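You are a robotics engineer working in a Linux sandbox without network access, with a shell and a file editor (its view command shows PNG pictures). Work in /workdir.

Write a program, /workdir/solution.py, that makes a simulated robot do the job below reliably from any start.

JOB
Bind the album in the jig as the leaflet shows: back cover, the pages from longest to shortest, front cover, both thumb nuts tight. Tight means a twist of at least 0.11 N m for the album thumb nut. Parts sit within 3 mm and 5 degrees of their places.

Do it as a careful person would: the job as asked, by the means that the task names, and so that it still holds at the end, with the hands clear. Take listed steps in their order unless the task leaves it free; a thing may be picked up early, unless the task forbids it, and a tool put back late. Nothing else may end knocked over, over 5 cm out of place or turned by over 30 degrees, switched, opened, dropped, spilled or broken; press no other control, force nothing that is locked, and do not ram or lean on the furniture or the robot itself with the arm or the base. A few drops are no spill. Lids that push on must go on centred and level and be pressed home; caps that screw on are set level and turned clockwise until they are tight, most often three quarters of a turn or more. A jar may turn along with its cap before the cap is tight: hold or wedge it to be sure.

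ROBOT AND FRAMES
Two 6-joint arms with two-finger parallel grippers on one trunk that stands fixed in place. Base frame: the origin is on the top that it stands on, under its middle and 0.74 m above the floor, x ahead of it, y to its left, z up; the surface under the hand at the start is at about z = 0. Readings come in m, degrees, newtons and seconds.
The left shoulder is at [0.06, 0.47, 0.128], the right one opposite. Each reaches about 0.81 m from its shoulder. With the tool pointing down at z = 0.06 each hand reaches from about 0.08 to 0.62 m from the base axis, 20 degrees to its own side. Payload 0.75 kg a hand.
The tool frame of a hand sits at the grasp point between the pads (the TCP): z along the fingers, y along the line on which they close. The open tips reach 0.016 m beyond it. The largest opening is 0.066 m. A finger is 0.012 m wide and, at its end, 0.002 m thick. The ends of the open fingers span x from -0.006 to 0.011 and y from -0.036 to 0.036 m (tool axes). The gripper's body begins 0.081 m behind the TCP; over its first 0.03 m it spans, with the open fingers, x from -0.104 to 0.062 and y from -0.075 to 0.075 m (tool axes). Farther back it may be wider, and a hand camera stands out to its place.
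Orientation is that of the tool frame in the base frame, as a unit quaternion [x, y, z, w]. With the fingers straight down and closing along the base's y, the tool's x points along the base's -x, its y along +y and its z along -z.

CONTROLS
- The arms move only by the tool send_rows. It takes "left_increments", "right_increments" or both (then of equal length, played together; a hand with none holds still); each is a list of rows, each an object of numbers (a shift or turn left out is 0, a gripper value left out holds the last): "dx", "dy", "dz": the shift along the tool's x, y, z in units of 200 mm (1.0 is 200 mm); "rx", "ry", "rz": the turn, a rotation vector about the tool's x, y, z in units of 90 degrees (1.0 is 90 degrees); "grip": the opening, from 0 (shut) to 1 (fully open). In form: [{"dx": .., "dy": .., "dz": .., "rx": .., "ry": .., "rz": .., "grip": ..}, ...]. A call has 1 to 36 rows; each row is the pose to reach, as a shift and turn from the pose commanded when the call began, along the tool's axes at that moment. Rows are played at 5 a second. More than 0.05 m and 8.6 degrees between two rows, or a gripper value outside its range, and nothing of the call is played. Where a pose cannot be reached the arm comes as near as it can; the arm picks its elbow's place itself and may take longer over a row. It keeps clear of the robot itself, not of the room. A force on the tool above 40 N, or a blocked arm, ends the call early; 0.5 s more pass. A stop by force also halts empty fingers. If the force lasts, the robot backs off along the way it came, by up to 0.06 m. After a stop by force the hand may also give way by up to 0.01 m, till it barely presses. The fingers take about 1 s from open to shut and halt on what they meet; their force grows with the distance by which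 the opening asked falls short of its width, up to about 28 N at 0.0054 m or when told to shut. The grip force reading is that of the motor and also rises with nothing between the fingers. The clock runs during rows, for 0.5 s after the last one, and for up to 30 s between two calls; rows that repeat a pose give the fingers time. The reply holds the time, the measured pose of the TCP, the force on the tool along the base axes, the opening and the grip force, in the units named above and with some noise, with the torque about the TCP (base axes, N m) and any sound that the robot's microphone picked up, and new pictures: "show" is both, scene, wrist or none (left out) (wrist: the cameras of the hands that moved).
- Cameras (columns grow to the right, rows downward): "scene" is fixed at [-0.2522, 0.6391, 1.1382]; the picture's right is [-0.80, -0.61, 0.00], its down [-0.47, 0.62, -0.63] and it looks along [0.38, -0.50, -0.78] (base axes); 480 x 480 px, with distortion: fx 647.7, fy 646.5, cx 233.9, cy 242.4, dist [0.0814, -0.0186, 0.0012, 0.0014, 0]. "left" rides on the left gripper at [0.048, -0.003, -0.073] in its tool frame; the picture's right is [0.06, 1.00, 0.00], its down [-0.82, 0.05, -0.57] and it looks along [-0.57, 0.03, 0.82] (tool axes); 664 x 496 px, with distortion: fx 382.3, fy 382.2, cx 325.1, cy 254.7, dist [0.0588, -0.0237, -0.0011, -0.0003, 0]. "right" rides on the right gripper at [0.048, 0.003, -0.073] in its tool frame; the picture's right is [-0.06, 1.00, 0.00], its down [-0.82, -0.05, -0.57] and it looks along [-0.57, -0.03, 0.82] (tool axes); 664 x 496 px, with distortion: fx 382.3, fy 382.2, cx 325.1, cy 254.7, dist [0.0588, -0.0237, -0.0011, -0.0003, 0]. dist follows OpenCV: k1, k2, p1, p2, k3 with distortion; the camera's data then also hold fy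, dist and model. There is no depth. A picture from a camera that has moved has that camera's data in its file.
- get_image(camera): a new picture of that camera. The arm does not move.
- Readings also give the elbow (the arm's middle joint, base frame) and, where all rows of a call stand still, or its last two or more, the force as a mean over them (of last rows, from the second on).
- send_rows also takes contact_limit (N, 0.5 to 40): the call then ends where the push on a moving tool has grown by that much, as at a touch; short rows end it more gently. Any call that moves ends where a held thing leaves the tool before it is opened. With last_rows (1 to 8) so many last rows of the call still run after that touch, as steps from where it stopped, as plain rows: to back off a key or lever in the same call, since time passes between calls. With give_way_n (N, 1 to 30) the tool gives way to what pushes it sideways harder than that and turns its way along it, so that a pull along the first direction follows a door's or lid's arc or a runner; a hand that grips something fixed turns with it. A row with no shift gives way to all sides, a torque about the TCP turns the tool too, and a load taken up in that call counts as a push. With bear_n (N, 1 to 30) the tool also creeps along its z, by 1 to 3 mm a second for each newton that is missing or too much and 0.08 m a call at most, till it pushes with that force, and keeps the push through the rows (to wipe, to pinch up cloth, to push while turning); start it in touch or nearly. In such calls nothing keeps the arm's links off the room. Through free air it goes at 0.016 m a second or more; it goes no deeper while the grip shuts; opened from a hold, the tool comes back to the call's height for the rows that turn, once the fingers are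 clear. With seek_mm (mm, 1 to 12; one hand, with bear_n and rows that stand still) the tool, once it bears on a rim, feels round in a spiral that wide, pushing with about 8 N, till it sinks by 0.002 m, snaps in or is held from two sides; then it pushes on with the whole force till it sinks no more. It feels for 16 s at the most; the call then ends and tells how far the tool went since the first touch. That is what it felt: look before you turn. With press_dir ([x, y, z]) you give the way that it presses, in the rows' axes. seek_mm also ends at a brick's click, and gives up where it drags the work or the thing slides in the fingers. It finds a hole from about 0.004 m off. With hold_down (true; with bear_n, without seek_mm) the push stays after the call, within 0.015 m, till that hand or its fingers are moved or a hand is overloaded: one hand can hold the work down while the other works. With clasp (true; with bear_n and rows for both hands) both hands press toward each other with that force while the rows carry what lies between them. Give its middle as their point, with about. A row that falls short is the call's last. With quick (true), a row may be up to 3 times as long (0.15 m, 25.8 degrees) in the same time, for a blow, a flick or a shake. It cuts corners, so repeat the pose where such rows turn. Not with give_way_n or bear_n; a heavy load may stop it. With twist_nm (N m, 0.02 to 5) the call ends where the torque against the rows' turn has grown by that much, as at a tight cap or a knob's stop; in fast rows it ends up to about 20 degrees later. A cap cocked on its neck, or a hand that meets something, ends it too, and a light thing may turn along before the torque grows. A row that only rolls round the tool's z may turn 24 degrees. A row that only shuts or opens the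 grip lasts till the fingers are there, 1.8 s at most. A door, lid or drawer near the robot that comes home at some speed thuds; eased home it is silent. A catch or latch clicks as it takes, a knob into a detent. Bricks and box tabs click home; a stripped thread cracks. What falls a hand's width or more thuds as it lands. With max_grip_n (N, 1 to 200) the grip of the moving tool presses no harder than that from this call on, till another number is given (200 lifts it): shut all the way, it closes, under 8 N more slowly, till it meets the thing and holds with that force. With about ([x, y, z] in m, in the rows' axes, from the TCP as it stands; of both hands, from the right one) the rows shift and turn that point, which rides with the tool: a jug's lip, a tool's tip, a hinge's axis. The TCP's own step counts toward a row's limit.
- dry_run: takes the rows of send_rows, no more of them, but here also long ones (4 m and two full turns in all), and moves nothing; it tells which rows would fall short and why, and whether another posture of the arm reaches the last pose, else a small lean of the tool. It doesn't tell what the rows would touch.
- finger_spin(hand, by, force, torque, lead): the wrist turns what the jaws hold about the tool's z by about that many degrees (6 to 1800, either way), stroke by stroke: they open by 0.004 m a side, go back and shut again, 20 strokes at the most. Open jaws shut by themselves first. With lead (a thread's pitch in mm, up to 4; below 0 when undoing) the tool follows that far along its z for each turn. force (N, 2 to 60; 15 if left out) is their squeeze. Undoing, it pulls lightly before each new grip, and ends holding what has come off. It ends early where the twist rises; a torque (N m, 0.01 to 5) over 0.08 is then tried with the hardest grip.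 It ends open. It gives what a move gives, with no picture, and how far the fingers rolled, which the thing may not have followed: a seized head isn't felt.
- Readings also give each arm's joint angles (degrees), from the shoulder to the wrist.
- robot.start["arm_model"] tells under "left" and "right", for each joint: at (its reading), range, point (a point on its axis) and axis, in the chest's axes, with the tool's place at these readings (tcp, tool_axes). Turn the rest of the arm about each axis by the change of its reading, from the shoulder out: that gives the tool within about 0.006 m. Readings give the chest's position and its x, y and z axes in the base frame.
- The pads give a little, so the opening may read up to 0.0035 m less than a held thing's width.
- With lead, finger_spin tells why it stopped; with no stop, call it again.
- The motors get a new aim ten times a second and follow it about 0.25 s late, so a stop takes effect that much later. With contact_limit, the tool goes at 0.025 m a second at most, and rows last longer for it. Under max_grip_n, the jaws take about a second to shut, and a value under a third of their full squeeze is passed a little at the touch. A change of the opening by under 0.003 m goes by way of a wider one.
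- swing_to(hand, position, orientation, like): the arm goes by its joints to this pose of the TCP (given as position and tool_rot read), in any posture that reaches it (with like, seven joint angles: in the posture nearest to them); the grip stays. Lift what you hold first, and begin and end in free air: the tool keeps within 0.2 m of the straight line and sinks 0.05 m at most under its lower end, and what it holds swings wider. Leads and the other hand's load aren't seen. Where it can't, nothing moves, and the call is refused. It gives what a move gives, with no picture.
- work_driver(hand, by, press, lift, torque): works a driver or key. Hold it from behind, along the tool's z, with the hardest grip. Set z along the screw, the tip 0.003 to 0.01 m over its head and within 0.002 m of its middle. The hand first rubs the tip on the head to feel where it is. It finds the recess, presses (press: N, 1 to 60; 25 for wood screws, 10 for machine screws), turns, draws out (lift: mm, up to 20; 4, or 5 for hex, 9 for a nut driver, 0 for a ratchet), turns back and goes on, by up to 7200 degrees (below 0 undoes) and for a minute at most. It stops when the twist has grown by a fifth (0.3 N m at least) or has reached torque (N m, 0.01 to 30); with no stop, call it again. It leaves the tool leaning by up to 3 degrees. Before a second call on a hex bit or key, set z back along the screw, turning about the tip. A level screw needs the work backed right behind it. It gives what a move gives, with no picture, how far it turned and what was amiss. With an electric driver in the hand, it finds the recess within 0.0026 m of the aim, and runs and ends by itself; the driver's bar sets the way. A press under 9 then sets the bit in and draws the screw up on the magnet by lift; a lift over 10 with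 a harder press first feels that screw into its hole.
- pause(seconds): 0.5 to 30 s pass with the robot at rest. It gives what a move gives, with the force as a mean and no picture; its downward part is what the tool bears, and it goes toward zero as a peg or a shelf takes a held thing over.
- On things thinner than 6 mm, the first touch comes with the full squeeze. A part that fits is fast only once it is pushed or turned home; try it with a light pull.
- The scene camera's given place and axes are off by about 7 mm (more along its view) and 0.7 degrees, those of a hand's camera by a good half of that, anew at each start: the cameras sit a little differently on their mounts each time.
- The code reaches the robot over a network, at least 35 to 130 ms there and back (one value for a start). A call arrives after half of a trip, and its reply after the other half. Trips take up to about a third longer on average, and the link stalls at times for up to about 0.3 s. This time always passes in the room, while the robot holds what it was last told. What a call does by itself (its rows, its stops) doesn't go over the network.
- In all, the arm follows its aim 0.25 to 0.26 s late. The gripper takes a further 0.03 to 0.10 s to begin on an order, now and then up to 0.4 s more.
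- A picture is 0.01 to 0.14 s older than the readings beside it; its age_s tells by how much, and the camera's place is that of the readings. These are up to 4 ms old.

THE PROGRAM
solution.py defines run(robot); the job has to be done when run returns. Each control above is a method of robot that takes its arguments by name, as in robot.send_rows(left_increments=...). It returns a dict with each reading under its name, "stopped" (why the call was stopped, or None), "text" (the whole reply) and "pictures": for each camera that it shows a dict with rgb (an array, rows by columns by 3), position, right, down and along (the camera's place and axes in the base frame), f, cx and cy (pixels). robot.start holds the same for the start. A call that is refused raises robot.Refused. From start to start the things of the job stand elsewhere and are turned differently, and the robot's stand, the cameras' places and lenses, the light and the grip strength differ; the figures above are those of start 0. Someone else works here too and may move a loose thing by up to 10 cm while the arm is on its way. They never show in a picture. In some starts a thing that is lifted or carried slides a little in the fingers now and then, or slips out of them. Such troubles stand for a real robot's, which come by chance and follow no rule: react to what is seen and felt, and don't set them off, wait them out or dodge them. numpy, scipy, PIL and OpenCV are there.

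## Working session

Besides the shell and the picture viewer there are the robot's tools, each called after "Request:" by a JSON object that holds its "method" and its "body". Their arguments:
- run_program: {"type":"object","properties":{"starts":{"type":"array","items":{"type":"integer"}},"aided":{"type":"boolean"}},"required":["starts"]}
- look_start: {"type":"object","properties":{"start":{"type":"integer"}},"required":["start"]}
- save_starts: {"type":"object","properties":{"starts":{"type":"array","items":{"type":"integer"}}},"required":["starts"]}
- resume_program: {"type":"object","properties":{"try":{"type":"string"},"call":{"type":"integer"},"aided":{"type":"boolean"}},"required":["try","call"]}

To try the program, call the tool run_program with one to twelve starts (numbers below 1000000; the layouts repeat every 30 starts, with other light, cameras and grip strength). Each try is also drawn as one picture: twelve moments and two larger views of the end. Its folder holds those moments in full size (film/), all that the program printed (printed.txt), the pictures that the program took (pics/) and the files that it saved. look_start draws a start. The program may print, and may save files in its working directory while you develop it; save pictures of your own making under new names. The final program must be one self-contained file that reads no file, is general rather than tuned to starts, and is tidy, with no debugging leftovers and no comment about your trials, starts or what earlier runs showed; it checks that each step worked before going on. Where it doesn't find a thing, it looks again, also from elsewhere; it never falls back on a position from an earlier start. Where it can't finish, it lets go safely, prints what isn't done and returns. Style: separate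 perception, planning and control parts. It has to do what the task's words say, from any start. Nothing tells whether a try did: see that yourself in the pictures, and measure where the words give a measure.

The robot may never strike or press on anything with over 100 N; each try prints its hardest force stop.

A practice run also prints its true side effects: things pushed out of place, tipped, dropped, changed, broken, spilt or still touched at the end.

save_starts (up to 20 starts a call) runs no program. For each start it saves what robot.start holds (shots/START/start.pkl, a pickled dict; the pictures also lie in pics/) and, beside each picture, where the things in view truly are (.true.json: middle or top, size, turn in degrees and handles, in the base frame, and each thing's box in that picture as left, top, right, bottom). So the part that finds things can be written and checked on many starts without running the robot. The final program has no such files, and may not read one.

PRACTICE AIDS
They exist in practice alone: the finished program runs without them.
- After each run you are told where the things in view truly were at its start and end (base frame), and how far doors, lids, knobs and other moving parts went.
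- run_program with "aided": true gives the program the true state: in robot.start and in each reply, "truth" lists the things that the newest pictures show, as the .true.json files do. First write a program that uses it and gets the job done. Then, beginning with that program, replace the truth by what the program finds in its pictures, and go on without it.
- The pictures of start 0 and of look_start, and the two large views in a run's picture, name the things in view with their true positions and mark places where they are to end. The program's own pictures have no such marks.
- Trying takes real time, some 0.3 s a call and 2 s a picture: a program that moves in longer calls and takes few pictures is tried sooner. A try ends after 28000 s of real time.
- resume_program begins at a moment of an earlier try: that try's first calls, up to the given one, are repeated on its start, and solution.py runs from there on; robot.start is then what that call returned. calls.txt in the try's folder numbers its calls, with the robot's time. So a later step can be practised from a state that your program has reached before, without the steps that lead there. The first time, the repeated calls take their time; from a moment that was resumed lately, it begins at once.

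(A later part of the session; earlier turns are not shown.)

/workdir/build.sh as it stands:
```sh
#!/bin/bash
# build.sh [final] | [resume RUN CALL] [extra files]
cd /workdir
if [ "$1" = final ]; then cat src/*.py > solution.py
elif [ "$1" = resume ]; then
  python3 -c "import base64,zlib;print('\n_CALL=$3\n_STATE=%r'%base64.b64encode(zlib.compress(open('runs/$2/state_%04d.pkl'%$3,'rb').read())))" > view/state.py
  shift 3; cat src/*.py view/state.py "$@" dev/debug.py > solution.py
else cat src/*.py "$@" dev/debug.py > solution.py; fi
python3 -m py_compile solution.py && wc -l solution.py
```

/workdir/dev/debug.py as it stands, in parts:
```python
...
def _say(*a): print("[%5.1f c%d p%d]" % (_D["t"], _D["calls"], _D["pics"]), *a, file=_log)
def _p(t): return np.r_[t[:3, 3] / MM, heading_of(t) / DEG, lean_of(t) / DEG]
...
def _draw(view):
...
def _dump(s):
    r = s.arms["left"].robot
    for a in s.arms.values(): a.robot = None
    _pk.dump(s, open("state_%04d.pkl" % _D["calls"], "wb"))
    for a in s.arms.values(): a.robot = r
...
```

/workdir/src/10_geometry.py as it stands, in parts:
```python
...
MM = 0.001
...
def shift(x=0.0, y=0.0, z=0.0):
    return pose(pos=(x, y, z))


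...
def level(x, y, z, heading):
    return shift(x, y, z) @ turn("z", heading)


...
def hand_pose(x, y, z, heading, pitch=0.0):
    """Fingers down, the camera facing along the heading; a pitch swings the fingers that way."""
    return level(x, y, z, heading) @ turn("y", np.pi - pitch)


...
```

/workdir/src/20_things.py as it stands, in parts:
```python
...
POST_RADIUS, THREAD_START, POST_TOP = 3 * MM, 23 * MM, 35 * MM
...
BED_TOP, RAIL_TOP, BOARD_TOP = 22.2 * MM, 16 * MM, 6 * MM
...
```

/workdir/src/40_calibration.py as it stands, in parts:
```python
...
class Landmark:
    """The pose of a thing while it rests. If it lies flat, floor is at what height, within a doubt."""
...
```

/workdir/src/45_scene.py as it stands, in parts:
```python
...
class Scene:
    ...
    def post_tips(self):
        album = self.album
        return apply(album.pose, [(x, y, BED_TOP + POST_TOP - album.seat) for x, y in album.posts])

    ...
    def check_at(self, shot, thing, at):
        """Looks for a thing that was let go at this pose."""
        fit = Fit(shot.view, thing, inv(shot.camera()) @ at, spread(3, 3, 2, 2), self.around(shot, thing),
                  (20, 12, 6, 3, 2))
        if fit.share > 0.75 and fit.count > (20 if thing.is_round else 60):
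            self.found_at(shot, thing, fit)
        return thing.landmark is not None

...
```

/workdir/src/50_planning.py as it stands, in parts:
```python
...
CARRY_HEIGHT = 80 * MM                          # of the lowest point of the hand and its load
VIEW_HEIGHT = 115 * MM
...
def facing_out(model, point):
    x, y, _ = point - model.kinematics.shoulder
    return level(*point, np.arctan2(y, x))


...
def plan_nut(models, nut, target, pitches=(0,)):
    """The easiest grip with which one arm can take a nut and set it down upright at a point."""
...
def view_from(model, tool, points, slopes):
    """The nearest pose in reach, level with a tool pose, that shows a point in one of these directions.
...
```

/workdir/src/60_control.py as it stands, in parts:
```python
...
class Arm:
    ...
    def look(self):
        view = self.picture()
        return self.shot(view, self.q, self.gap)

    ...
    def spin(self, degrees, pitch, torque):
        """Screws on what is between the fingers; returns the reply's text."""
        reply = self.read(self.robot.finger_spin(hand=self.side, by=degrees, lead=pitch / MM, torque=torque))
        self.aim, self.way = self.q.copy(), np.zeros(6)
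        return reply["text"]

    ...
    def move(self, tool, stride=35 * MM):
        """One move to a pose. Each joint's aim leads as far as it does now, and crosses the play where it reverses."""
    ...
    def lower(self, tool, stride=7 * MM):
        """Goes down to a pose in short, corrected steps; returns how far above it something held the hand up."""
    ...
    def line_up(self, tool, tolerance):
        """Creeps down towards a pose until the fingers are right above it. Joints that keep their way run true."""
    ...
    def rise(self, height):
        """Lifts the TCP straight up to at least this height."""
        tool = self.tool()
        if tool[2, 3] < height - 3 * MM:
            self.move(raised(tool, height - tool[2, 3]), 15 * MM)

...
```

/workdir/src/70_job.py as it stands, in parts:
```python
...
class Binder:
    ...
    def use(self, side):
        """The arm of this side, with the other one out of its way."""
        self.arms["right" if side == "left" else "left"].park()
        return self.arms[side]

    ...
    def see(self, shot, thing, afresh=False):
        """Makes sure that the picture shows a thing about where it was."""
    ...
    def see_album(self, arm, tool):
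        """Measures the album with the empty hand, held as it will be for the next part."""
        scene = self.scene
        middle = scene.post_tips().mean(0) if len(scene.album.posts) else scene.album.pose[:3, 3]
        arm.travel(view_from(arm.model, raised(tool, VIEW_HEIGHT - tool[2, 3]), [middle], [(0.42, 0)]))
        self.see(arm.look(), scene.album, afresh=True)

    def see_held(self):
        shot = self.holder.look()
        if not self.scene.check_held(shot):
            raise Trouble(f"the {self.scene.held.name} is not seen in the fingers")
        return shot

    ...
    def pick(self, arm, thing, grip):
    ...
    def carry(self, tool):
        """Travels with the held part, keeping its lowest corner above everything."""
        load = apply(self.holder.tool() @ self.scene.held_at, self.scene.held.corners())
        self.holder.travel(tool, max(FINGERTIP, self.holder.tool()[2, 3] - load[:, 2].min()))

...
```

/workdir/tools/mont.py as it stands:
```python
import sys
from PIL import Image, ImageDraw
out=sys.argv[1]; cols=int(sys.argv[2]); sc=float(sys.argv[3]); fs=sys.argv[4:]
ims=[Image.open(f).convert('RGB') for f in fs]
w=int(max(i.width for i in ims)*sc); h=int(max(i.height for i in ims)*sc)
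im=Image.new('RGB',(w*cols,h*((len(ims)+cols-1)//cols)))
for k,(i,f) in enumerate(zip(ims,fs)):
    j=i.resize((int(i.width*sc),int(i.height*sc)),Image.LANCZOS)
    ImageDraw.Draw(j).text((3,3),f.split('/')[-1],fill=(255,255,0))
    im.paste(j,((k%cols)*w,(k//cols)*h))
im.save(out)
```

View /workdir/runs/014_start19/film.png

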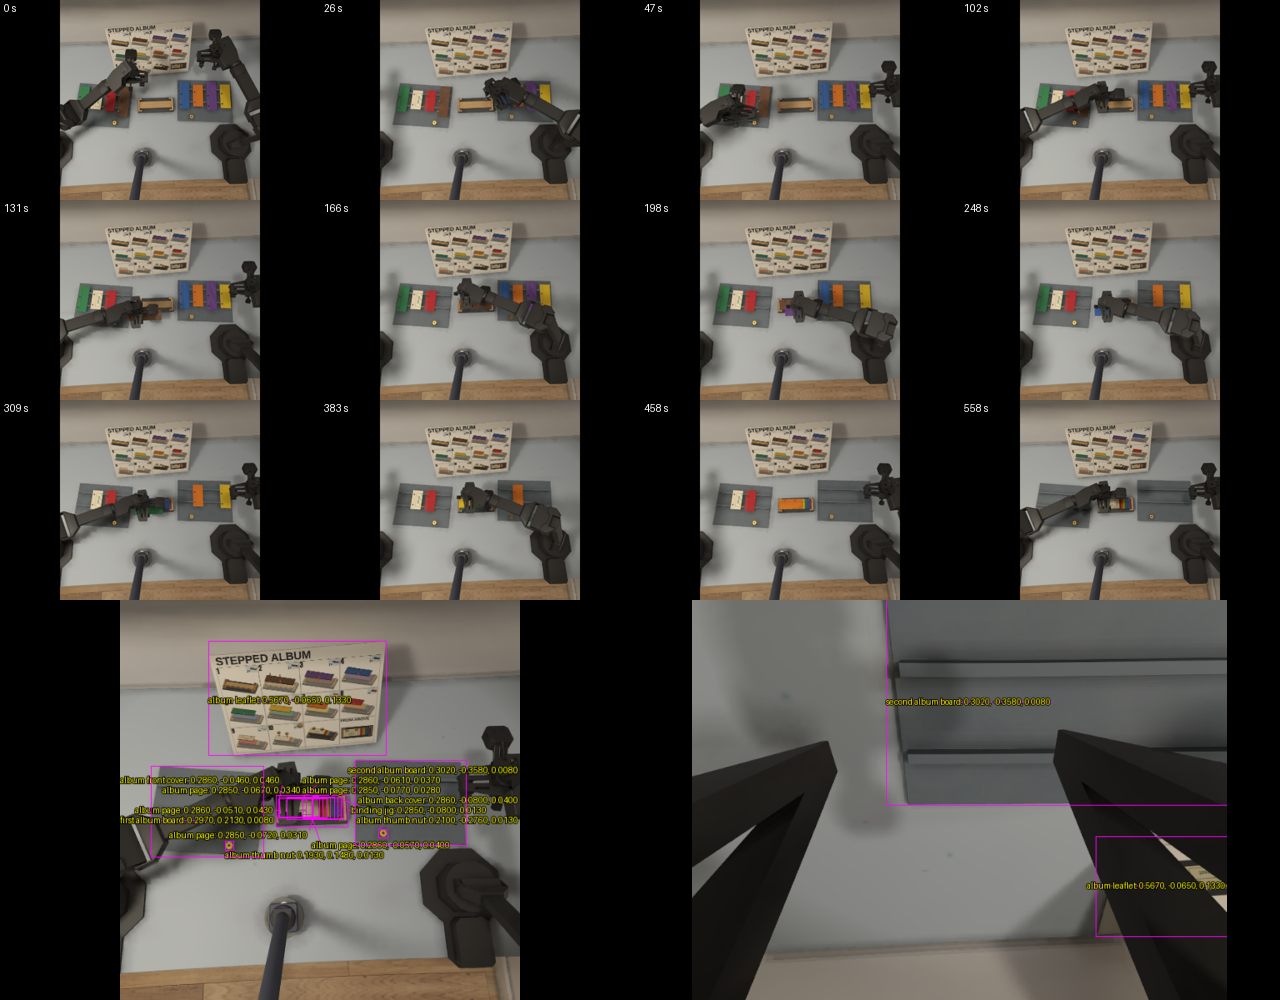

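```bash
cd /workdir/runs/014_start19 && sed -n '11,170p' log.txt | cut -c1-210
```

```text
[ 59.9 c27 p8]   move l to [ 270.  160.  160. -120.   10.] err [-1.4   1.2   2.2  -0.08  0.18  0.37] F [3.9, -6.1, 1.4]
[ 67.5 c30 p9]   move l to [300. 330. 150. 150.  15.] err [ 0.7  -0.9   1.8   0.57 -0.52 -0.14] F [3.0, -3.4, 1.5]
[ 68.6 c32 p10] first sight 26 [1.75 0.61 2.09 1.43 0.92 1.61 1.08 1.32 4.63 6.33 1.55 6.93 1.45 2.12 0.78 0.6  0.92 0.63 0.6  1.93 1.64 0.42 1.99 0.66 1.35 0.72]
[ 68.6 c32 p10]     jig (array([287.7 , -79.18,  -0.01,  89.79,   0.01]), 2)
[ 68.6 c32 p10]     back cover (array([313.22,  97.38,  15.99,  -6.5 ,   0.01]), 4)
[ 68.6 c32 p10]     purple page (array([ 328.5 , -396.26,   16.01,   -3.82,    0.02]), 3)
[ 68.6 c32 p10]     blue page (array([ 338.75, -244.21,   16.01,   -3.73,    0.02]), 3)
[ 68.6 c32 p10]     green page (array([338.95, 324.72,  16.01,  -6.58,   0.01]), 3)
[ 68.6 c32 p10]     yellow page (array([ 323.24, -472.53,   16.  ,   -3.89,    0.  ]), 1)
[ 68.6 c32 p10]     orange page (array([ 333.49, -320.38,   16.  ,   -3.9 ,    0.01]), 3)
[ 68.6 c32 p10]     red page (array([321.81, 173.19,  16.  ,  -6.62,   0.01]), 3)
[ 68.6 c32 p10]     front cover (array([330.44, 248.88,  16.  ,  -6.57,   0.01]), 4)
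[ 68.6 c32 p10]     first thumb nut None
[ 68.6 c32 p10]     second thumb nut None
[ 68.6 c32 p10]   find first thumb nut pic 1 [ 216.78 -270.15   -9.6     0.48    0.  ]
[ 68.6 c32 p10]   find second thumb nut pic 1 False
[ 68.6 c32 p10]   find second thumb nut pic 2 False
[ 68.6 c32 p10]   find second thumb nut pic 3 False
[ 68.6 c32 p10]   find second thumb nut pic 4 False
[ 68.6 c32 p10]   find second thumb nut pic 5 False
[ 68.6 c32 p10]   find second thumb nut pic 6 False
[ 68.6 c32 p10]   find second thumb nut pic 7 [198.72 148.63  -9.69   1.04   0.  ]
[ 68.6 c32 p10] cal left [ 1.11  0.63 -0.58 -3.59 -0.68 -3.78 -0.01 -0.01] [-0.03  0.24  0.8  -0.3  -0.06 -0.33] [-0.21  0.25  0.04] mount [ 49.38  -1.81 -69.42] white [  0.02  -0.01 182.33]
[ 68.6 c32 p10] cal right [ 0.04  0.86 -0.51 -0.17 -0.41  1.97 -0.4  -0.29] [ 0.03 -0.24  0.53 -0.63  0.89 -0.36] [ 0.38 -0.04  0.02] mount [ 43.68   5.99 -66.51] white [ -0.    -0.01 151.67]
[ 68.6 c32 p10] STEP back cover
[102.4 c33 p10]   move l to [289.72 -27.25 115.    89.79  10.  ] err [ 0.02  0.45 -7.98 -0.52  0.94 -0.13] F [-4.5, 10.0, -1.3]
[103.4 c35 p11]   find first thumb nut pic 11 False
[103.4 c35 p11]     fit jig 0.95 211/222 d [ 0.17 -0.12 -0.62 -0.01  0.15 -0.01] sd [0.14 0.13 0.22 0.36 0.12 0.05]
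[103.4 c35 p11]     fit purple page 0.93 77/83 d [-2.54 -0.96  0.62 -0.44  0.04 -0.07] sd [0.22 1.24 0.42 0.32 0.23 0.56]
[103.4 c35 p11]     fit blue page 0.97 105/106 d [-1.96  2.2   1.87 -0.03 -0.31  0.33] sd [0.17 0.84 0.42 0.29 0.25 0.42]
[103.4 c35 p11]     fit yellow page 0.93 51/55 d [-2.57 -0.83  0.76  0.05  0.02 -0.24] sd [0.55 2.45 0.72 0.31 0.27 0.85]
[103.4 c35 p11]     fit orange page 0.87 58/67 d [-2.32 -0.19  0.74 -0.32 -0.01 -0.1 ] sd [0.39 1.44 0.6  0.28 0.25 0.52]
[103.4 c35 p11]     fit first thumb nut 0.39 15/38 d [ -6.61 -12.41   8.31   0.25  -0.25  -0.3 ] sd [0.66 2.44 1.16 0.86 0.95 2.97]
[103.4 c35 p11]     fit first thumb nut 0.79 30/38 d [ -2.39 -10.64  -2.94   0.81  -0.31   0.02] sd [0.86 3.2  1.47 0.89 0.89 1.  ]
[103.4 c35 p11]     fit first thumb nut 0.00 0/40 d [-0.54 -4.64  1.65  0.76  0.05  0.  ] sd [1.31 5.08 2.28 0.96 0.99 1.  ]
[103.4 c35 p11]   noticed [('jig', array([289.2 , -79.19,  -0.03,  89.91,   0.  ]))] misfits [1.41 1.35 3.27 0.8  0.79]
[103.4 c35 p11] PICK back cover left [314.07  97.42  15.99  -6.36   0.01] grip [ 20.17   0.   -12.31   0.   -10.     0.  ] cost 0.6 lean 0
[108.8 c36 p11]   move l to [294.03  99.65  98.3  173.64  10.  ] err [-0.22 -1.95  0.67 -0.16  0.56  0.14] F [4.1, -6.5, -0.5]
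[109.9 c38 p12]     fit jig 0.93 70/75 d [-1.02 -0.23 -1.02  0.33  0.14 -0.05] sd [0.27 0.46 0.74 0.32 0.4  0.19]
[109.9 c38 p12]     fit back cover 0.99 166/167 d [ 0.48  0.03 -0.12 -0.17  0.2   0.02] sd [0.25 0.04 0.19 0.25 0.13 0.06]
[109.9 c38 p12]     fit red page 1.00 94/95 d [ 0.34  0.41 -0.56 -0.06 -0.14 -0.04] sd [0.21 0.3  0.48 0.39 0.5  0.35]
[109.9 c38 p12]     fit front cover 1.00 25/26 d [-0.    1.    0.23 -0.03  0.01 -0.1 ] sd [4.   1.72 1.82 0.99 0.96 1.12]
[109.9 c38 p12]   noticed [('jig', array([289.25, -79.58,  -0.04,  89.91,   0.01]))] misfits [2.23 1.06 1.14 1.29]
[111.9 c39 p12]   move l to [294.23  99.72  56.31 173.67  10.  ] err [ 0.51  1.35  0.45  0.1  -0.   -0.09] F [-0.2, -0.1, 2.9]
[113.0 c41 p13]     fit jig 1.00 24/23 d [ 0.03  0.   -0.01  0.02  0.    0.16] sd [1.99 4.   1.87 0.96 0.94 0.81]
[113.0 c41 p13]     fit back cover 0.96 212/220 d [ 0.14 -0.07  0.19 -0.02  0.09 -0.11] sd [0.12 0.03 0.1  0.15 0.07 0.05]
[113.0 c41 p13]     fit red page 0.99 90/92 d [ 0.02  0.11 -0.11 -0.04 -0.16  0.17] sd [0.34 0.42 0.55 0.46 0.49 0.27]
[113.0 c41 p13]   noticed [] misfits [0.84 0.98]
[114.6 c42 p13]   move l to [294.28  99.69  51.41 173.64  10.  ] err [-0.54 -0.18  1.25 -0.02  0.01 -0.3 ] F [0.3, 0.2, 2.4]
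[115.8 c43 p13]   move l to [294.28  99.69  46.99 173.64  10.  ] err [-0.08 -1.44  0.02  0.13  0.03 -0.15] F [0.9, -0.8, 2.2]
[116.8 c44 p13]   move l to [294.28  99.69  41.31 173.64  10.  ] err [ 0.35  0.18  0.42  0.13  0.28 -0.45] F [-0.1, -1.7, 2.8]
[116.8 c44 p13]   lowered, left 0.4
[118.0 c45 p13]   move l to [294.28  99.69  35.03 173.64  10.  ] err [ 0.7  -0.31  0.48  0.27  0.2  -0.29] F [0.6, -1.0, 3.1]
[118.9 c46 p13]   move l to [294.28  99.69  31.91 173.64  10.  ] err [-0.45 -0.27  0.31  0.31  0.55 -0.16] F [0.6, -1.1, 2.4]
[119.9 c47 p13]   move l to [294.28  99.69  28.31 173.64  10.  ] err [-0.2   0.14 -1.22  0.33  0.02  0.25] F [1.7, -0.6, 3.5]
[119.9 c47 p13]   lowered, left -1.2
[121.5 c48 p13]   opening l 0 -> 0.0551 33.0
[122.9 c49 p13]   move l to [293.87 100.02  46.9  173.5    9.99] err [ 0.06 -0.02 -0.63 -0.29  0.26  0.07] F [-0.3, 0.0, -5.1]
[124.0 c51 p14]     fit back cover 0.93 198/219 d [ 0.12  0.15  0.45 -0.2   0.06 -0.27] sd [0.09 0.03 0.06 0.16 0.05 0.04]
[124.0 c51 p14]   held True [ 20.52  -0.12 -10.62   0.09 -10.04   0.03]
[126.0 c52 p14]   move l to [294.01  99.78  96.8  173.44   9.85] err [-2.43  0.47 -2.55 -0.01  0.36  0.12] F [-0.1, -0.1, -3.8]
[130.6 c53 p14]   move l to [216.56   0.66  95.62  89.88  10.04] err [ 3.9   0.63  2.18 -0.37  0.53 -0.16] F [-3.0, 8.7, -2.0]
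[131.6 c55 p15]     fit back cover 0.88 188/214 d [ 0.   -0.01 -0.05  0.11  0.01  0.03] sd [0.08 0.03 0.05 0.12 0.05 0.03]
[131.6 c55 p15]   held True [ 20.52  -0.08 -10.66   0.2  -10.05   0.05]
[131.6 c55 p15]     fit jig 0.94 82/83 d [-0.6  -0.01 -0.26 -0.07  0.06  0.02] sd [0.16 0.43 0.37 0.5  0.13 0.23]
[131.6 c55 p15]     fit purple page 0.87 68/78 d [-0.17 -2.61  0.34 -0.28  0.07 -0.27] sd [0.58 1.84 0.57 0.32 0.21 0.65]
[131.6 c55 p15]     fit blue page 0.93 28/29 d [-0.47 -1.66  0.57 -0.24  0.17 -0.37] sd [1.36 2.27 1.06 0.3  0.68 1.51]
[131.6 c55 p15]     fit yellow page 0.97 34/36 d [ 0.32 -3.44  0.28  0.12 -0.22  0.98] sd [0.58 2.47 0.71 0.89 0.32 0.93]
[131.6 c55 p15]     fit orange page 1.00 60/59 d [-0.01 -2.19  0.37 -0.4  -0.01 -0.05] sd [0.66 1.82 0.68 0.29 0.23 0.56]
[131.6 c55 p15]   noticed [('jig', array([289.41, -78.91,  -0.05,  90.04,   0.01]))] misfits [0.65 1.56 1.36 1.83 1.48]
[133.8 c56 p15]   move l to [289.31 -58.39  64.86  90.01  10.05] err [-0.73 -1.05 -0.2  -0.26  0.34 -0.01] F [-5.2, 11.6, -1.2]
[134.9 c57 p15]   move l to [289.31 -58.39  57.76  90.01  10.05] err [-1.26  0.18 -2.9  -0.22  0.34  0.1 ] F [2.0, -3.4, 1.9]
[135.9 c58 p15]   move l to [289.31 -58.39  50.86  90.01  10.05] err [-0.09  0.27  2.73 -0.39  0.18 -0.02] F [0.2, -0.7, 2.4]
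[136.9 c59 p15]   move l to [289.31 -58.39  50.86  90.01  10.05] err [ 0.37  0.38  0.12 -0.38  0.19  0.  ] F [0.6, -0.4, 2.5]
[136.9 c59 p15]   lowered, left 0.1
[137.9 c61 p16]     fit back cover 0.81 174/213 d [-0.37 -0.22  0.45 -0.07  0.19  0.13] sd [0.08 0.04 0.06 0.12 0.05 0.04]
[137.9 c61 p16]   held True [ 20.18   0.17 -10.15   0.15 -10.24   0.18]
[139.1 c62 p16]   move l to [289.56 -58.73  45.35  89.87  10.24] err [ 0.86  0.03  1.12 -0.33  0.38 -0.11] F [0.1, -2.5, 2.0]
[140.2 c63 p16]   move l to [289.56 -58.73  45.35  89.87  10.24] err [ 1.11 -0.28  0.04 -0.42  0.13 -0.24] F [5.0, -8.3, -0.2]
[140.2 c63 p16]   lowered, left 0.0
[141.2 c64 p16]   move l to [289.56 -58.73  43.88  89.87  10.24] err [ 0.41  0.73 -1.48 -0.41  0.45 -0.22] F [5.2, -7.9, -0.6]
[142.5 c65 p16]   move l to [289.56 -58.73  39.05  89.87  10.24] err [ 0.43  0.03  0.44 -0.42  0.12 -0.34] F [0.7, 0.5, 2.0]
[143.6 c66 p16]   move l to [289.56 -58.73  35.92  89.87  10.24] err [-0.85  1.38 -1.48 -0.07  0.77 -0.27] F [-2.1, 4.8, 1.7]
[144.5 c67 p16]   move l to [289.56 -58.73  32.35  89.87  10.24] err [-0.14  0.1   1.14  0.02  0.2  -0.18] F [-3.2, 2.5, 4.1]
[145.4 c68 p16]   move l to [289.56 -58.73  32.35  89.87  10.24] err [ 0.25  0.41  0.53  0.02  0.2  -0.26] F [-0.7, 2.4, 5.8]
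[145.4 c68 p16]   lowered, left 0.5
[146.5 c70 p17]     fit back cover 0.90 194/213 d [ 0.26  0.23 -0.26  0.14 -0.34 -0.11] sd [0.07 0.03 0.05 0.12 0.04 0.04]
[146.5 c70 p17]   held True [ 20.38  -0.07 -10.53   0.27  -9.9    0.06]
[147.9 c71 p17]   opening l 66 -> 0.0662 0.1
[150.5 c72 p17]   move l to [290.21 -60.64 115.    90.09  10.69] err [ 1.22  0.18 -4.72  0.12  0.35 -0.43] F [1.8, -3.6, -2.3]
[151.5 c74 p18]     fit back cover 0.91 148/163 d [-0.21  0.49 -0.44 -0.24  0.    0.03] sd [0.25 0.04 0.22 0.25 0.15 0.07]
[151.5 c74 p18]   check_at True
[151.5 c74 p18] STEP purple page
[156.7 c75 p18]   move l to [280. 470. 200. 180.   0.] err [-8.24 -0.82 -4.07  1.36 -0.15 -0.34] F [-0.6, -1.8, -3.1]
[165.7 c77 p18]   move r to [302.94 -36.04 115.    90.07   0.  ] err [ 2.71 -3.09 -6.84 -0.2  -1.4   0.02] F [-4.3, -8.5, -2.3]
[166.8 c79 p19]   posts [-0.1   0.09  0.01  0.09]
[166.8 c79 p19]     fit back cover 0.95 192/201 d [ 1.02 -0.29  0.23 -0.15 -0.15  0.02] sd [0.22 0.06 0.22 0.17 0.12 0.06]
[166.8 c79 p19]     fit purple page 1.00 41/41 d [-0.26  1.63  0.15 -0.04  0.08 -0.23] sd [0.45 1.36 0.68 0.97 0.59 1.48]
[166.8 c79 p19]     fit blue page 0.97 114/118 d [-0.32 -1.07  0.33 -0.12 -0.01 -0.2 ] sd [0.14 0.5  0.28 0.26 0.21 0.33]
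[166.8 c79 p19]     fit orange page 0.95 83/87 d [-0.24 -0.22  0.66 -0.09  0.03 -0.12] sd [0.15 0.76 0.35 0.27 0.22 0.39]
[166.8 c79 p19]     fit post 0.79 15/19 d [-0.1   0.09 -0.    0.02 -0.01 -0.  ] sd [0.11 0.06 0.1  0.1  0.1  0.1 ]
[166.8 c79 p19]     fit post 1.00 20/20 d [ 0.01  0.09 -0.    0.   -0.    0.  ] sd [0.12 0.07 0.1  0.1  0.1  0.1 ]
[166.8 c79 p19]   noticed [('back cover', array([289.78, -79.45,  22.21, -89.91,   0.01]))] misfits [0.77 1.56 1.27 0.58]
[166.8 c79 p19] PICK purple page right [ 329.12 -396.07   16.     -3.64    0.  ] grip [  9.    0.  -12.5   0.    0.    0. ] cost 0.0 lean 0
[174.6 c80 p19]   move r to [ 320.13 -395.5    98.5   176.36    0.  ] err [-0.41  2.17  2.34 -0.82 -0.38  0.33] F [4.5, 2.3, -0.4]
[175.7 c82 p20]     fit purple page 1.00 149/149 d [ 0.51 -0.94 -0.05 -0.14  0.01 -0.08] sd [0.22 0.04 0.22 0.54 0.18 0.06]
[175.7 c82 p20]     fit blue page 0.96 25/23 d [ 0.   -2.13 -0.41  0.05  0.02 -0.24] sd [4.   1.48 1.87 1.   0.97 0.99]
[175.7 c82 p20]     fit yellow page 1.00 91/90 d [ 0.7  -0.63  0.13  0.1  -0.04 -0.11] sd [0.19 0.3  0.51 0.38 0.39 0.22]
[175.7 c82 p20]     fit orange page 1.00 92/91 d [ 0.81 -0.28 -0.8  -0.37 -0.12 -0.02] sd [0.17 0.22 0.42 0.42 0.49 0.26]
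[175.7 c82 p20]   noticed [] misfits [0.69 1.74 0.89 1.82]
[177.8 c83 p20]   move r to [ 318.34 -396.09   56.51  176.18    0.  ] err [ 1.63  0.02  0.11 -0.2  -0.05  0.49] F [0.6, -0.1, 3.2]
[178.8 c85 p21]     fit purple page 1.00 196/195 d [-0.5  -0.14  0.03  0.07  0.09 -0.16] sd [0.2  0.04 0.12 0.4  0.11 0.04]
[178.8 c85 p21]     fit yellow page 0.97 74/76 d [-0.48  0.6   0.09  0.28  0.28  0.29] sd [0.15 0.31 0.53 0.52 0.38 0.26]
[178.8 c85 p21]     fit orange page 0.98 55/56 d [-0.36 -0.21 -0.15  0.26 -0.09  0.53] sd [2.08 0.69 1.74 0.81 0.95 0.39]
[178.8 c85 p21]   noticed [] misfits [0.96 1.7  2.39]
[180.3 c86 p21]   move r to [ 318.37 -396.08   51.49  176.14    0.  ] err [ 0.29 -0.11  0.08 -0.12 -0.33  0.45] F [1.0, -0.8, 2.9]
[181.2 c87 p21]   move r to [ 318.37 -396.08   46.54  176.14    0.  ] err [-0.53  0.29 -0.42  0.03  0.24  0.33] F [0.8, 0.5, 2.8]
[182.2 c88 p21]   move r to [ 318.37 -396.08   41.52  176.14    0.  ] err [-0.05  0.2   0.21  0.13  0.01  0.33] F [0.8, 1.3, 3.3]
[182.2 c88 p21]   lowered, left 0.2
[183.3 c89 p21]   move r to [ 318.37 -396.08   35.12  176.14    0.  ] err [ 0.11  0.   -0.51  0.12  0.01  0.32] F [-0.6, -0.4, 3.2]
[184.3 c90 p21]   move r to [ 318.37 -396.08   28.52  176.14    0.  ] err [0.08 0.1  0.08 0.12 0.01 0.32] F [1.0, 0.7, 2.7]
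[184.3 c90 p21]   lowered, left 0.1
[186.0 c91 p21]   opening r 0 -> 0.0548 32.5
[187.3 c92 p21]   move r to [ 317.94 -396.57   47.79  175.59    0.23] err [ 0.9   0.69  1.99 -0.37 -0.56  0.13] F [1.0, -1.1, -3.5]
[188.4 c94 p22]     fit purple page 0.99 178/181 d [0.92 0.27 1.03 0.01 0.15 0.14] sd [0.2  0.04 0.07 0.26 0.07 0.03]
[188.4 c94 p22]   held True [  9.88  -0.17 -11.53   0.13  -0.14   0.46]
[190.2 c95 p22]   move r to [ 319.04 -395.88   96.8   175.58    0.57] err [-0.8  -0.2   0.78  0.02  0.09  0.03] F [-0.3, 0.3, -3.7]
[197.7 c96 p22]   move r to [243.75 -93.54  96.53  89.5    0.19] err [ 1.08 -2.36 -7.29 -0.66 -1.62 -0.79] F [-1.4, -6.1, -1.0]
[198.8 c98 p23]     fit purple page 0.97 173/182 d [-0.09  0.   -0.05 -0.02 -0.06 -0.02] sd [0.17 0.04 0.07 0.27 0.06 0.03]
[198.8 c98 p23]   held True [  9.78  -0.18 -11.59   0.11  -0.08   0.44]
[198.8 c98 p23]   posts [-0.1   0.09 -0.03  0.37]
[198.8 c98 p23]     fit back cover 0.96 54/53 d [-0.01  0.47 -0.18 -0.39 -0.31 -0.21] sd [0.35 0.48 0.85 0.2  0.33 0.23]
[198.8 c98 p23]     fit blue page 0.96 23/24 d [ 0.02  1.1   0.86 -0.94  0.04 -0.69] sd [4.   2.01 1.48 0.57 0.88 1.39]
[198.8 c98 p23]     fit orange page 1.00 49/50 d [ 0.38 -0.15  0.4  -0.17 -0.21  0.42] sd [0.33 1.32 0.67 0.27 0.31 0.6 ]
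[198.8 c98 p23]     fit post 1.00 23/22 d [-0.04  0.28 -0.01  0.    0.    0.  ] sd [0.06 0.09 0.1  0.1  0.1  0.1 ]
[198.8 c98 p23]   noticed [('back cover', array([288.96, -79.62,  22.23, -90.08,   0.02]))] misfits [1.87 1.26]
[200.6 c99 p23]   move r to [289.13 -65.85  95.79  89.74   0.14] err [-1.56 -0.78  1.55  0.19  0.01 -0.21] F [-4.2, -7.2, -1.0]
[201.7 c100 p23]   move r to [289.13 -65.85  92.16  89.74   0.14] err [-0.65  0.41 -1.22  0.43  0.09 -0.05] F [0.7, 0.9, 2.3]
[202.7 c101 p23]   move r to [289.13 -65.85  86.37  89.74   0.14] err [ 0.06  1.2   0.47  0.51  0.17 -0.05] F [-0.1, 1.1, 3.4]
[203.6 c102 p23]   move r to [289.13 -65.85  81.79  89.74   0.14] err [ 1.55 -0.5  -0.45  0.27  0.09  0.11] F [0.4, 2.0, 2.4]
[203.6 c102 p23]   lowered, left -0.5
[204.7 c104 p24]     fit purple page 0.99 179/181 d [ 0.   -0.01  0.    0.03  0.01 -0.02] sd [0.17 0.04 0.07 0.29 0.06 0.03]
[204.7 c104 p24]   held True [  9.79  -0.17 -11.59   0.14  -0.09   0.42]
[205.8 c105 p24]   move r to [289.14 -65.85  76.79  89.76   0.17] err [ 0.53 -0.7   0.04  0.16  0.02 -0.04] F [1.2, 0.7, 3.7]
[205.8 c105 p24]   lowered, left 0.0
[206.8 c106 p24]   move r to [289.14 -65.85  71.98  89.76   0.17] err [-0.39 -0.88  0.45 -0.08 -0.06 -0.36] F [0.1, -0.1, 2.2]
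[207.7 c107 p24]   move r to [289.14 -65.85  69.05  89.76   0.17] err [ 0.02 -0.19 -0.42  0.08 -0.06 -0.37] F [0.5, 0.3, 2.1]
[208.7 c108 p24]   move r to [289.14 -65.85  65.46  89.76   0.17] err [-0.19  0.22  0.37 -0.   -0.14 -0.37] F [0.3, -1.1, 1.5]
[209.6 c109 p24]   move r to [289.14 -65.85  62.29  89.76   0.17] err [ 0.4   1.12  0.65 -0.08 -0.05 -0.37] F [0.1, 0.3, 2.4]
[209.6 c109 p24]   lowered, left 0.6
[210.7 c111 p25]     fit purple page 0.99 180/179 d [ 0.1   0.02  0.03 -0.06  0.05 -0.03] sd [0.24 0.04 0.07 0.28 0.08 0.04]
[210.7 c111 p25]   held True [  9.9   -0.21 -11.55   0.08  -0.14   0.39]
[212.0 c112 p25]   move r to [289.1  -65.74  53.84  89.78   0.16] err [ 0.64  1.01  0.28 -0.02 -0.   -0.34] F [1.6, 1.1, 2.2]
[212.9 c113 p25]   move r to [289.1  -65.74  49.54  89.78   0.16] err [-0.27 -0.39 -0.23 -0.02 -0.   -0.35] F [1.3, 1.1, 1.5]
[213.8 c114 p25]   move r to [289.1  -65.74  44.95  89.78   0.16] err [-0.17  0.21 -0.05  0.14 -0.17 -0.35] F [1.6, 1.4, 4.0]
[213.8 c114 p25]   lowered, left -0.0
[215.4 c115 p25]   opening r 66 -> 0.0658 0.0
[217.6 c116 p25]   move r to [289.83 -65.43 115.    90.3    0.22] err [-1.56  0.69  1.09 -0.17  0.49  0.03] F [2.7, 5.6, -2.1]
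[218.6 c118 p26]     fit purple page 1.00 145/145 d [-0.04 -0.62  0.43  0.06  0.01  0.23] sd [0.25 0.04 0.22 0.61 0.2  0.06]
[218.6 c118 p26]   check_at True
```

```bash
cd /workdir/runs/014_start19 && sed -n '474,533p' log.txt | cut -c1-210; cd /workdir; python3 tools/mont.py view/m.png 3 0.64 runs/014_start19/fit_06[7-9].jpg runs/014_start19/fit_07[0-4].jpg
```

```text
[508.9 c333 p66] STEP front cover
[510.5 c334 p66]   move l to [309.62 -35.19 115.    89.67   5.  ] err [-2.36  0.33  2.91  0.02 -0.61 -0.08] F [-2.8, 5.6, -0.5]
[511.5 c336 p67]   posts [ 0.31 -0.39  0.37 -0.05]
[511.5 c336 p67]     fit red page 0.97 125/129 d [-0.01  0.12  0.08  0.07  0.08  0.04] sd [0.22 0.05 0.24 0.45 0.22 0.09]
[511.5 c336 p67]     fit post 0.70 14/20 d [-0.3   0.55 -0.   -0.   -0.   -0.  ] sd [0.09 0.08 0.1  0.1  0.1  0.1 ]
[511.5 c336 p67]     fit post 1.00 20/20 d [ 0.    0.29 -0.   -0.   -0.   -0.  ] sd [0.12 0.07 0.1  0.1  0.1  0.1 ]
[511.5 c336 p67]   noticed [('red page', array([289.21, -49.1 ,  41.7 , -90.33,   0.  ]))] misfits [0.37]
[511.5 c336 p67] PICK front cover left [330.28 248.91  15.97  -6.44   0.02] grip [  1.09   0.   -12.45   0.    -5.     0.  ] cost 0.3 lean 0
[516.1 c337 p67]   move l to [329.19 249.03  98.42 173.56   5.  ] err [-1.65 -1.7   2.16  0.33 -0.05  0.43] F [5.5, -4.8, 0.1]
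[517.1 c339 p68]     fit front cover 0.99 114/115 d [-0.3   0.02  0.36  0.14  0.21  0.08] sd [0.13 0.04 0.2  0.46 0.23 0.08]
[517.1 c339 p68]   noticed [] misfits [1.23]
[518.9 c340 p68]   move l to [329.11 249.07  56.43 173.57   5.  ] err [ 0.54  0.25 -2.36  0.43  0.03  0.01] F [0.1, -2.1, 2.2]
[520.0 c342 p69]     fit front cover 1.00 156/156 d [-0.26 -0.01 -0.31  0.16  0.26  0.01] sd [0.11 0.04 0.1  0.32 0.13 0.06]
[520.0 c342 p69]   noticed [] misfits [1.66]
[521.5 c343 p69]   move l to [329.04 249.09  47.66 173.57   5.  ] err [ 1.2  -0.1   0.87  0.24 -0.07 -0.16] F [1.1, -0.6, 1.8]
[522.5 c344 p69]   move l to [329.04 249.09  44.98 173.57   5.  ] err [-0.27 -0.07  0.35  0.27 -0.06 -0.13] F [1.2, 0.7, 2.8]
[523.4 c345 p69]   move l to [329.04 249.09  41.42 173.57   5.  ] err [-0.27 -0.55 -0.31  0.3  -0.04 -0.09] F [1.5, -0.5, 3.3]
[523.4 c345 p69]   lowered, left -0.3
[524.6 c346 p69]   move l to [329.04 249.09  34.76 173.57   5.  ] err [-0.41 -0.76  0.42  0.34 -0.01 -0.03] F [0.4, -0.1, 2.7]
[525.7 c347 p69]   move l to [329.04 249.09  28.42 173.57   5.  ] err [-1.16 -0.17  0.24  0.39  0.02  0.14] F [0.9, -2.2, 3.0]
[525.7 c347 p69]   lowered, left 0.2
[527.4 c348 p69]   opening l 0 -> 0.0546 32.8
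[528.7 c349 p69]   move l to [327.5  249.85  48.25 173.54   4.86] err [ 2.63 -1.3   2.55  0.29 -0.24 -0.11] F [-1.3, -1.2, -4.1]
[529.7 c351 p70]     fit front cover 0.97 134/140 d [ 0.6   0.11  0.43 -0.15 -0.02 -0.27] sd [0.12 0.04 0.06 0.25 0.08 0.05]
[529.7 c351 p70]   held True [  2.82  -0.07 -12.26   0.22  -4.96  -0.1 ]
[531.4 c352 p70]   move l to [330.33 248.46  96.8  173.65   5.13] err [-0.6   1.56 -1.57 -0.12  0.06  0.12] F [0.0, 0.5, -4.0]
[535.6 c353 p70]   move l to [250.96 -34.78  97.26  90.1    4.96] err [ 1.03 -0.67 -2.91 -0.53  0.42 -0.17] F [-3.3, 8.3, -0.4]
[536.6 c355 p71]     fit front cover 0.49 90/138 d [19.79 -0.5  -9.95  3.3   5.9  -0.2 ] sd [0.41 0.16 0.08 1.18 0.13 0.05]
[536.6 c355 p71]     fit front cover 0.94 134/138 d [-0.55 -0.04 -7.84 -0.28  6.09  0.01] sd [0.13 0.04 0.07 0.26 0.08 0.05]
[536.6 c355 p71]   held True [  4.39  -0.12 -19.75  -0.06 -11.05  -0.07]
[536.6 c355 p71]   posts [ 0.68 -0.07  0.37 -0.05]
[536.6 c355 p71]     fit red page 0.97 39/40 d [ 0.39 -0.91  0.4   0.28  0.19  0.2 ] sd [0.28 0.46 0.81 0.64 0.51 0.31]
[536.6 c355 p71]     fit post 1.00 25/23 d [ 0.37  0.32 -0.   -0.01 -0.01  0.  ] sd [0.07 0.1  0.1  0.1  0.1  0.1 ]
[536.6 c355 p71]   noticed [('red page', array([288.78, -49.28,  41.7 , -90.28,   0.  ]))] misfits [1.38]
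[538.6 c356 p71]   move l to [288.63 -40.42 103.95  89.8   11.05] err [-1.17 -1.82  0.31 -0.53 -0.36 -0.28] F [5.0, -11.5, 0.9]
[539.8 c357 p71]   move l to [288.63 -40.42  99.49  89.8   11.05] err [-2.07  3.3  -4.41  0.09  0.36 -0.26] F [5.5, -11.1, 0.0]
[540.9 c358 p71]   move l to [288.63 -40.42  89.95  89.8   11.05] err [ 0.53 -0.41  3.7  -0.07 -0.11 -0.17] F [-5.5, 10.2, -1.8]
[542.1 c359 p71]   move l to [288.63 -40.42  89.95  89.8   11.05] err [ 0.54  2.49 -4.69  0.52  0.78 -0.27] F [-6.3, 9.5, -1.3]
[542.1 c359 p71]   lowered, left -4.7
[543.1 c361 p72]     fit front cover 0.95 133/140 d [ 0.06 -0.02 -0.1  -0.09  0.03 -0.02] sd [0.13 0.04 0.07 0.26 0.09 0.05]
[543.1 c361 p72]   held True [  4.45  -0.13 -19.85  -0.15 -11.07  -0.08]
[543.1 c361 p72]   lowered, left 0.3
[544.3 c362 p72]   move l to [288.62 -40.36  83.85  89.8   11.08] err [ 0.88 -2.08  0.05 -0.24 -0.18 -0.53] F [5.8, -11.4, -0.8]
[545.3 c363 p72]   move l to [288.62 -40.36  82.4   89.8   11.08] err [-0.12 -0.9   1.16 -0.39 -0.18 -0.41] F [6.8, -10.3, 0.1]
[546.6 c364 p72]   move l to [288.62 -40.36  79.22  89.8   11.08] err [-1.18  1.74 -2.75 -0.3   0.15  0.15] F [0.1, 0.7, -0.2]
[547.6 c365 p72]   move l to [288.62 -40.36  73.51  89.8   11.08] err [ 0.4  -1.5   7.27 -0.56 -0.41  0.22] F [-6.1, 10.0, -0.2]
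[548.7 c366 p72]   move l to [288.62 -40.36  77.37  89.8   11.08] err [-0.23  1.08 -2.77 -0.08 -0.1  -0.11] F [-4.0, 6.4, 0.9]
[549.7 c367 p72]   move l to [288.62 -40.36  70.55  89.8   11.08] err [ 0.3   0.17  1.67 -0.24 -0.26 -0.06] F [0.3, -0.3, 1.4]
[550.6 c368 p72]   move l to [288.62 -40.36  70.55  89.8   11.08] err [ 0.29  0.4  -2.26 -0.07  0.07 -0.14] F [-2.4, 3.4, 1.8]
[550.6 c368 p72]   lowered, left -2.3
[551.6 c370 p73]     fit front cover 0.95 133/140 d [-0.07 -0.   -0.01  0.09 -0.07 -0.01] sd [0.15 0.05 0.07 0.26 0.09 0.06]
[551.6 c370 p73]   held True [  4.36  -0.1  -19.86  -0.06 -11.01  -0.09]
[552.7 c371 p73]   move l to [288.66 -40.45  64.56  89.82  11.01] err [ 1.07 -0.92  1.64 -0.33 -0.33 -0.16] F [0.4, -1.0, 3.0]
[553.9 c372 p73]   move l to [288.66 -40.45  64.56  89.82  11.01] err [ 0.71 -0.11 -0.86 -0.33 -0.49 -0.28] F [5.5, -11.6, 0.4]
[553.9 c372 p73]   lowered, left -0.9
[555.0 c373 p73]   opening l 66 -> 0.066 0.2
[556.8 c374 p73]   move l to [289.2  -39.66 115.    90.11  11.35] err [ 0.32 -0.15 -4.93  0.22  0.36  0.05] F [0.3, 0.3, -4.5]
[557.8 c376 p74]     fit front cover 1.00 127/126 d [ 0.11  1.22 -0.2  -0.01  0.03  0.35] sd [0.19 0.04 0.14 0.41 0.22 0.07]
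[557.8 c376 p74]   check_at True
[557.8 c376 p74] STEP first thumb nut
```

View /workdir/view/m.png

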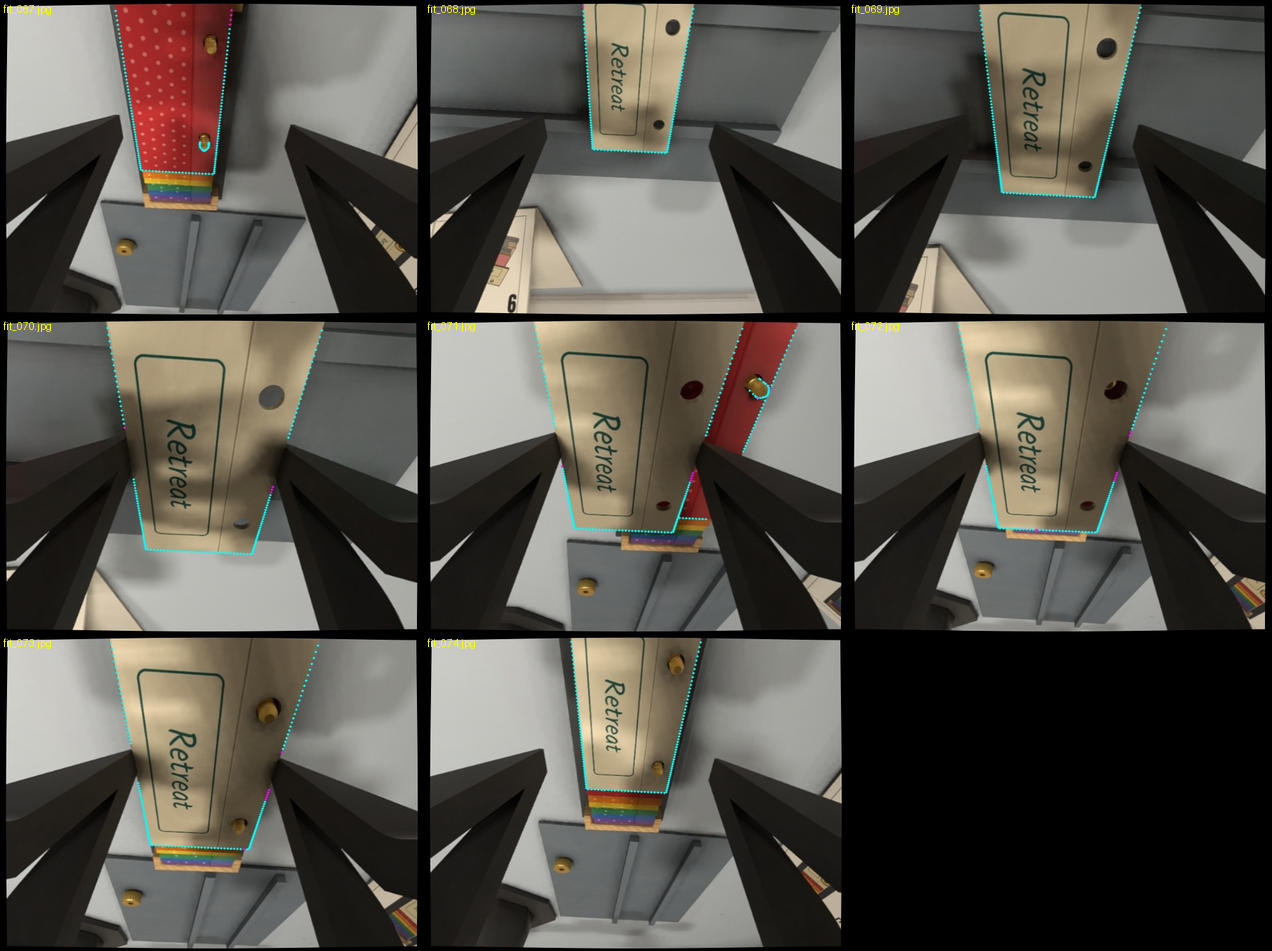

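```bash
cd /workdir && cat > dev/nut_test.py <<'EOF'


def _fasten(self, nut):
    scene = self.scene
    nut = scene.nuts[0]
    nut.landmark = Landmark(level(0.213, -0.275, BOARD_TOP, 0), BOARD_TOP, 0.3 * MM)
    k = 1
    target = lambda: np.r_[scene.post_tips()[k][:2], nut.seat]
    grip = plan_nut(self.models, nut, target())
    arm = self.use(grip.side)
    self.see_album(arm, facing_out(arm.model, target()) @ grip.tool)
    self.pick(arm, nut, grip)
    def tool(height):
        t = facing_out(arm.model, np.r_[target()[:2], height]) @ hand_pose(0, 0, 0, 0)
        return t @ shift(*-scene.held_at[:3, 3])
    entry = BED_TOP + POST_TOP
    self.carry(view_from(arm.model, tool(CARRY_HEIGHT + 5 * MM), [scene.post_tips()[k]], [(0.2, 0)]))
    self.see(self.see_held(), scene.album)
    arm.move(tool(entry + 27 * MM))
    arm.lower(tool(entry + 13 * MM))
    self.see(self.see_held(), scene.album)
    arm.line_up(tool(entry + 2 * MM), 0.7 * MM)
    self.see_held()
    arm.lower(tool(nut.seat), 3 * MM)
    self.see_held()
    _dump(self)
    for i in range(3):
        t = arm.spin(720, 1 * MM, 0.16)
        _say("spin", t, _p(arm.tool()))
        shot = arm.look(); _draw(shot.view)
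    arm.rise(VIEW_HEIGHT)
    shot = arm.look()
    scene.held = None
    scene.check_at(shot, nut, level(*target(), 0))
    raise SystemExit
Binder.fasten = _fasten
EOF
./build.sh resume 014_start19 376 dev/nut_test.py
```

```text
1499 solution.py
```

Request:
{"method": "resume_program", "body": {"try": "014_start19", "call": 376}}

```text
start 19: the program ran to its end; ended at 569 s after 4 calls; force stops 0; side effects: none; picture: runs/015_start19/film.png
truly, at the start (base frame, m): binding jig middle [0.285, -0.08, 0.013], turned -90.0 degrees; album back cover middle [0.31, 0.097, 0.034], turned -6.0 degrees; album page middle [0.324, -0.398, 0.018], turned -4.0 degrees; album page middle [0.334, -0.246, 0.018], turned -4.0 degrees; album page middle [0.335, 0.323, 0.018], turned -6.0 degrees; album page middle [0.319, -0.473, 0.018], turned -4.0 degrees; album page middle [0.329, -0.322, 0.018], turned -4.0 degrees; album page middle [0.318, 0.172, 0.018], turned -6.0 degrees; album front cover middle [0.326, 0.248, 0.018], turned -6.0 degrees; album thumb nut middle [0.193, 0.148, 0.013], turned -96.0 degrees; album thumb nut middle [0.21, -0.276, 0.013], turned -94.0 degrees; second album board middle [0.302, -0.358, 0.008], turned -94.0 degrees; album leaflet middle [0.567, -0.065, 0.133], turned -87.0 degrees; first album board middle [0.297, 0.213, 0.008], turned -96.0 degrees
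truly, at the end (base frame, m): binding jig middle [0.285, -0.08, 0.013], turned -90.0 degrees; album back cover middle [0.285, -0.08, 0.04], turned -90.0 degrees; album page middle [0.284, -0.077, 0.028], turned -89.0 degrees; album page middle [0.284, -0.072, 0.031], turned -90.0 degrees; album page middle [0.285, -0.067, 0.034], turned -89.0 degrees; album page middle [0.285, -0.061, 0.037], turned -90.0 degrees; album page middle [0.284, -0.057, 0.04], turned -91.0 degrees; album page middle [0.284, -0.051, 0.043], turned -90.0 degrees; album front cover middle [0.218, -0.043, 0.007], turned -83.0 degrees; album thumb nut middle [0.193, 0.148, 0.013], turned -96.0 degrees; album thumb nut middle [0.21, -0.276, 0.013], turned -94.0 degrees; album leaflet middle [0.567, -0.065, 0.133], turned -87.0 degrees; first album board middle [0.297, 0.213, 0.008], turned -96.0 degrees; second album board middle [0.302, -0.358, 0.008], turned -94.0 degrees
the front cover is not seen where it was
n _fasten
    grip = plan_nut(self.models, nut, target())
                                      ~~~~~~^^
  File "solution.py", line 1368, in <lambda>
    target = lambda: np.r_[scene.post_tips()[k][:2], nut.seat]
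                           ~~~~~~~~~~~~~~~^^
  File "solution.py", line 818, in post_tips
    return apply(album.pose, [(x, y, BED_TOP + POST_TOP - album.seat) for x, y in album.posts])
  File "solution.py", line 51, in apply
    return np.asarray(points, float) @ t[:3, :3].T + t[:3, 3]
                                       ~^^^^^^^^
TypeError: 'NoneType' object is not subscriptable
```

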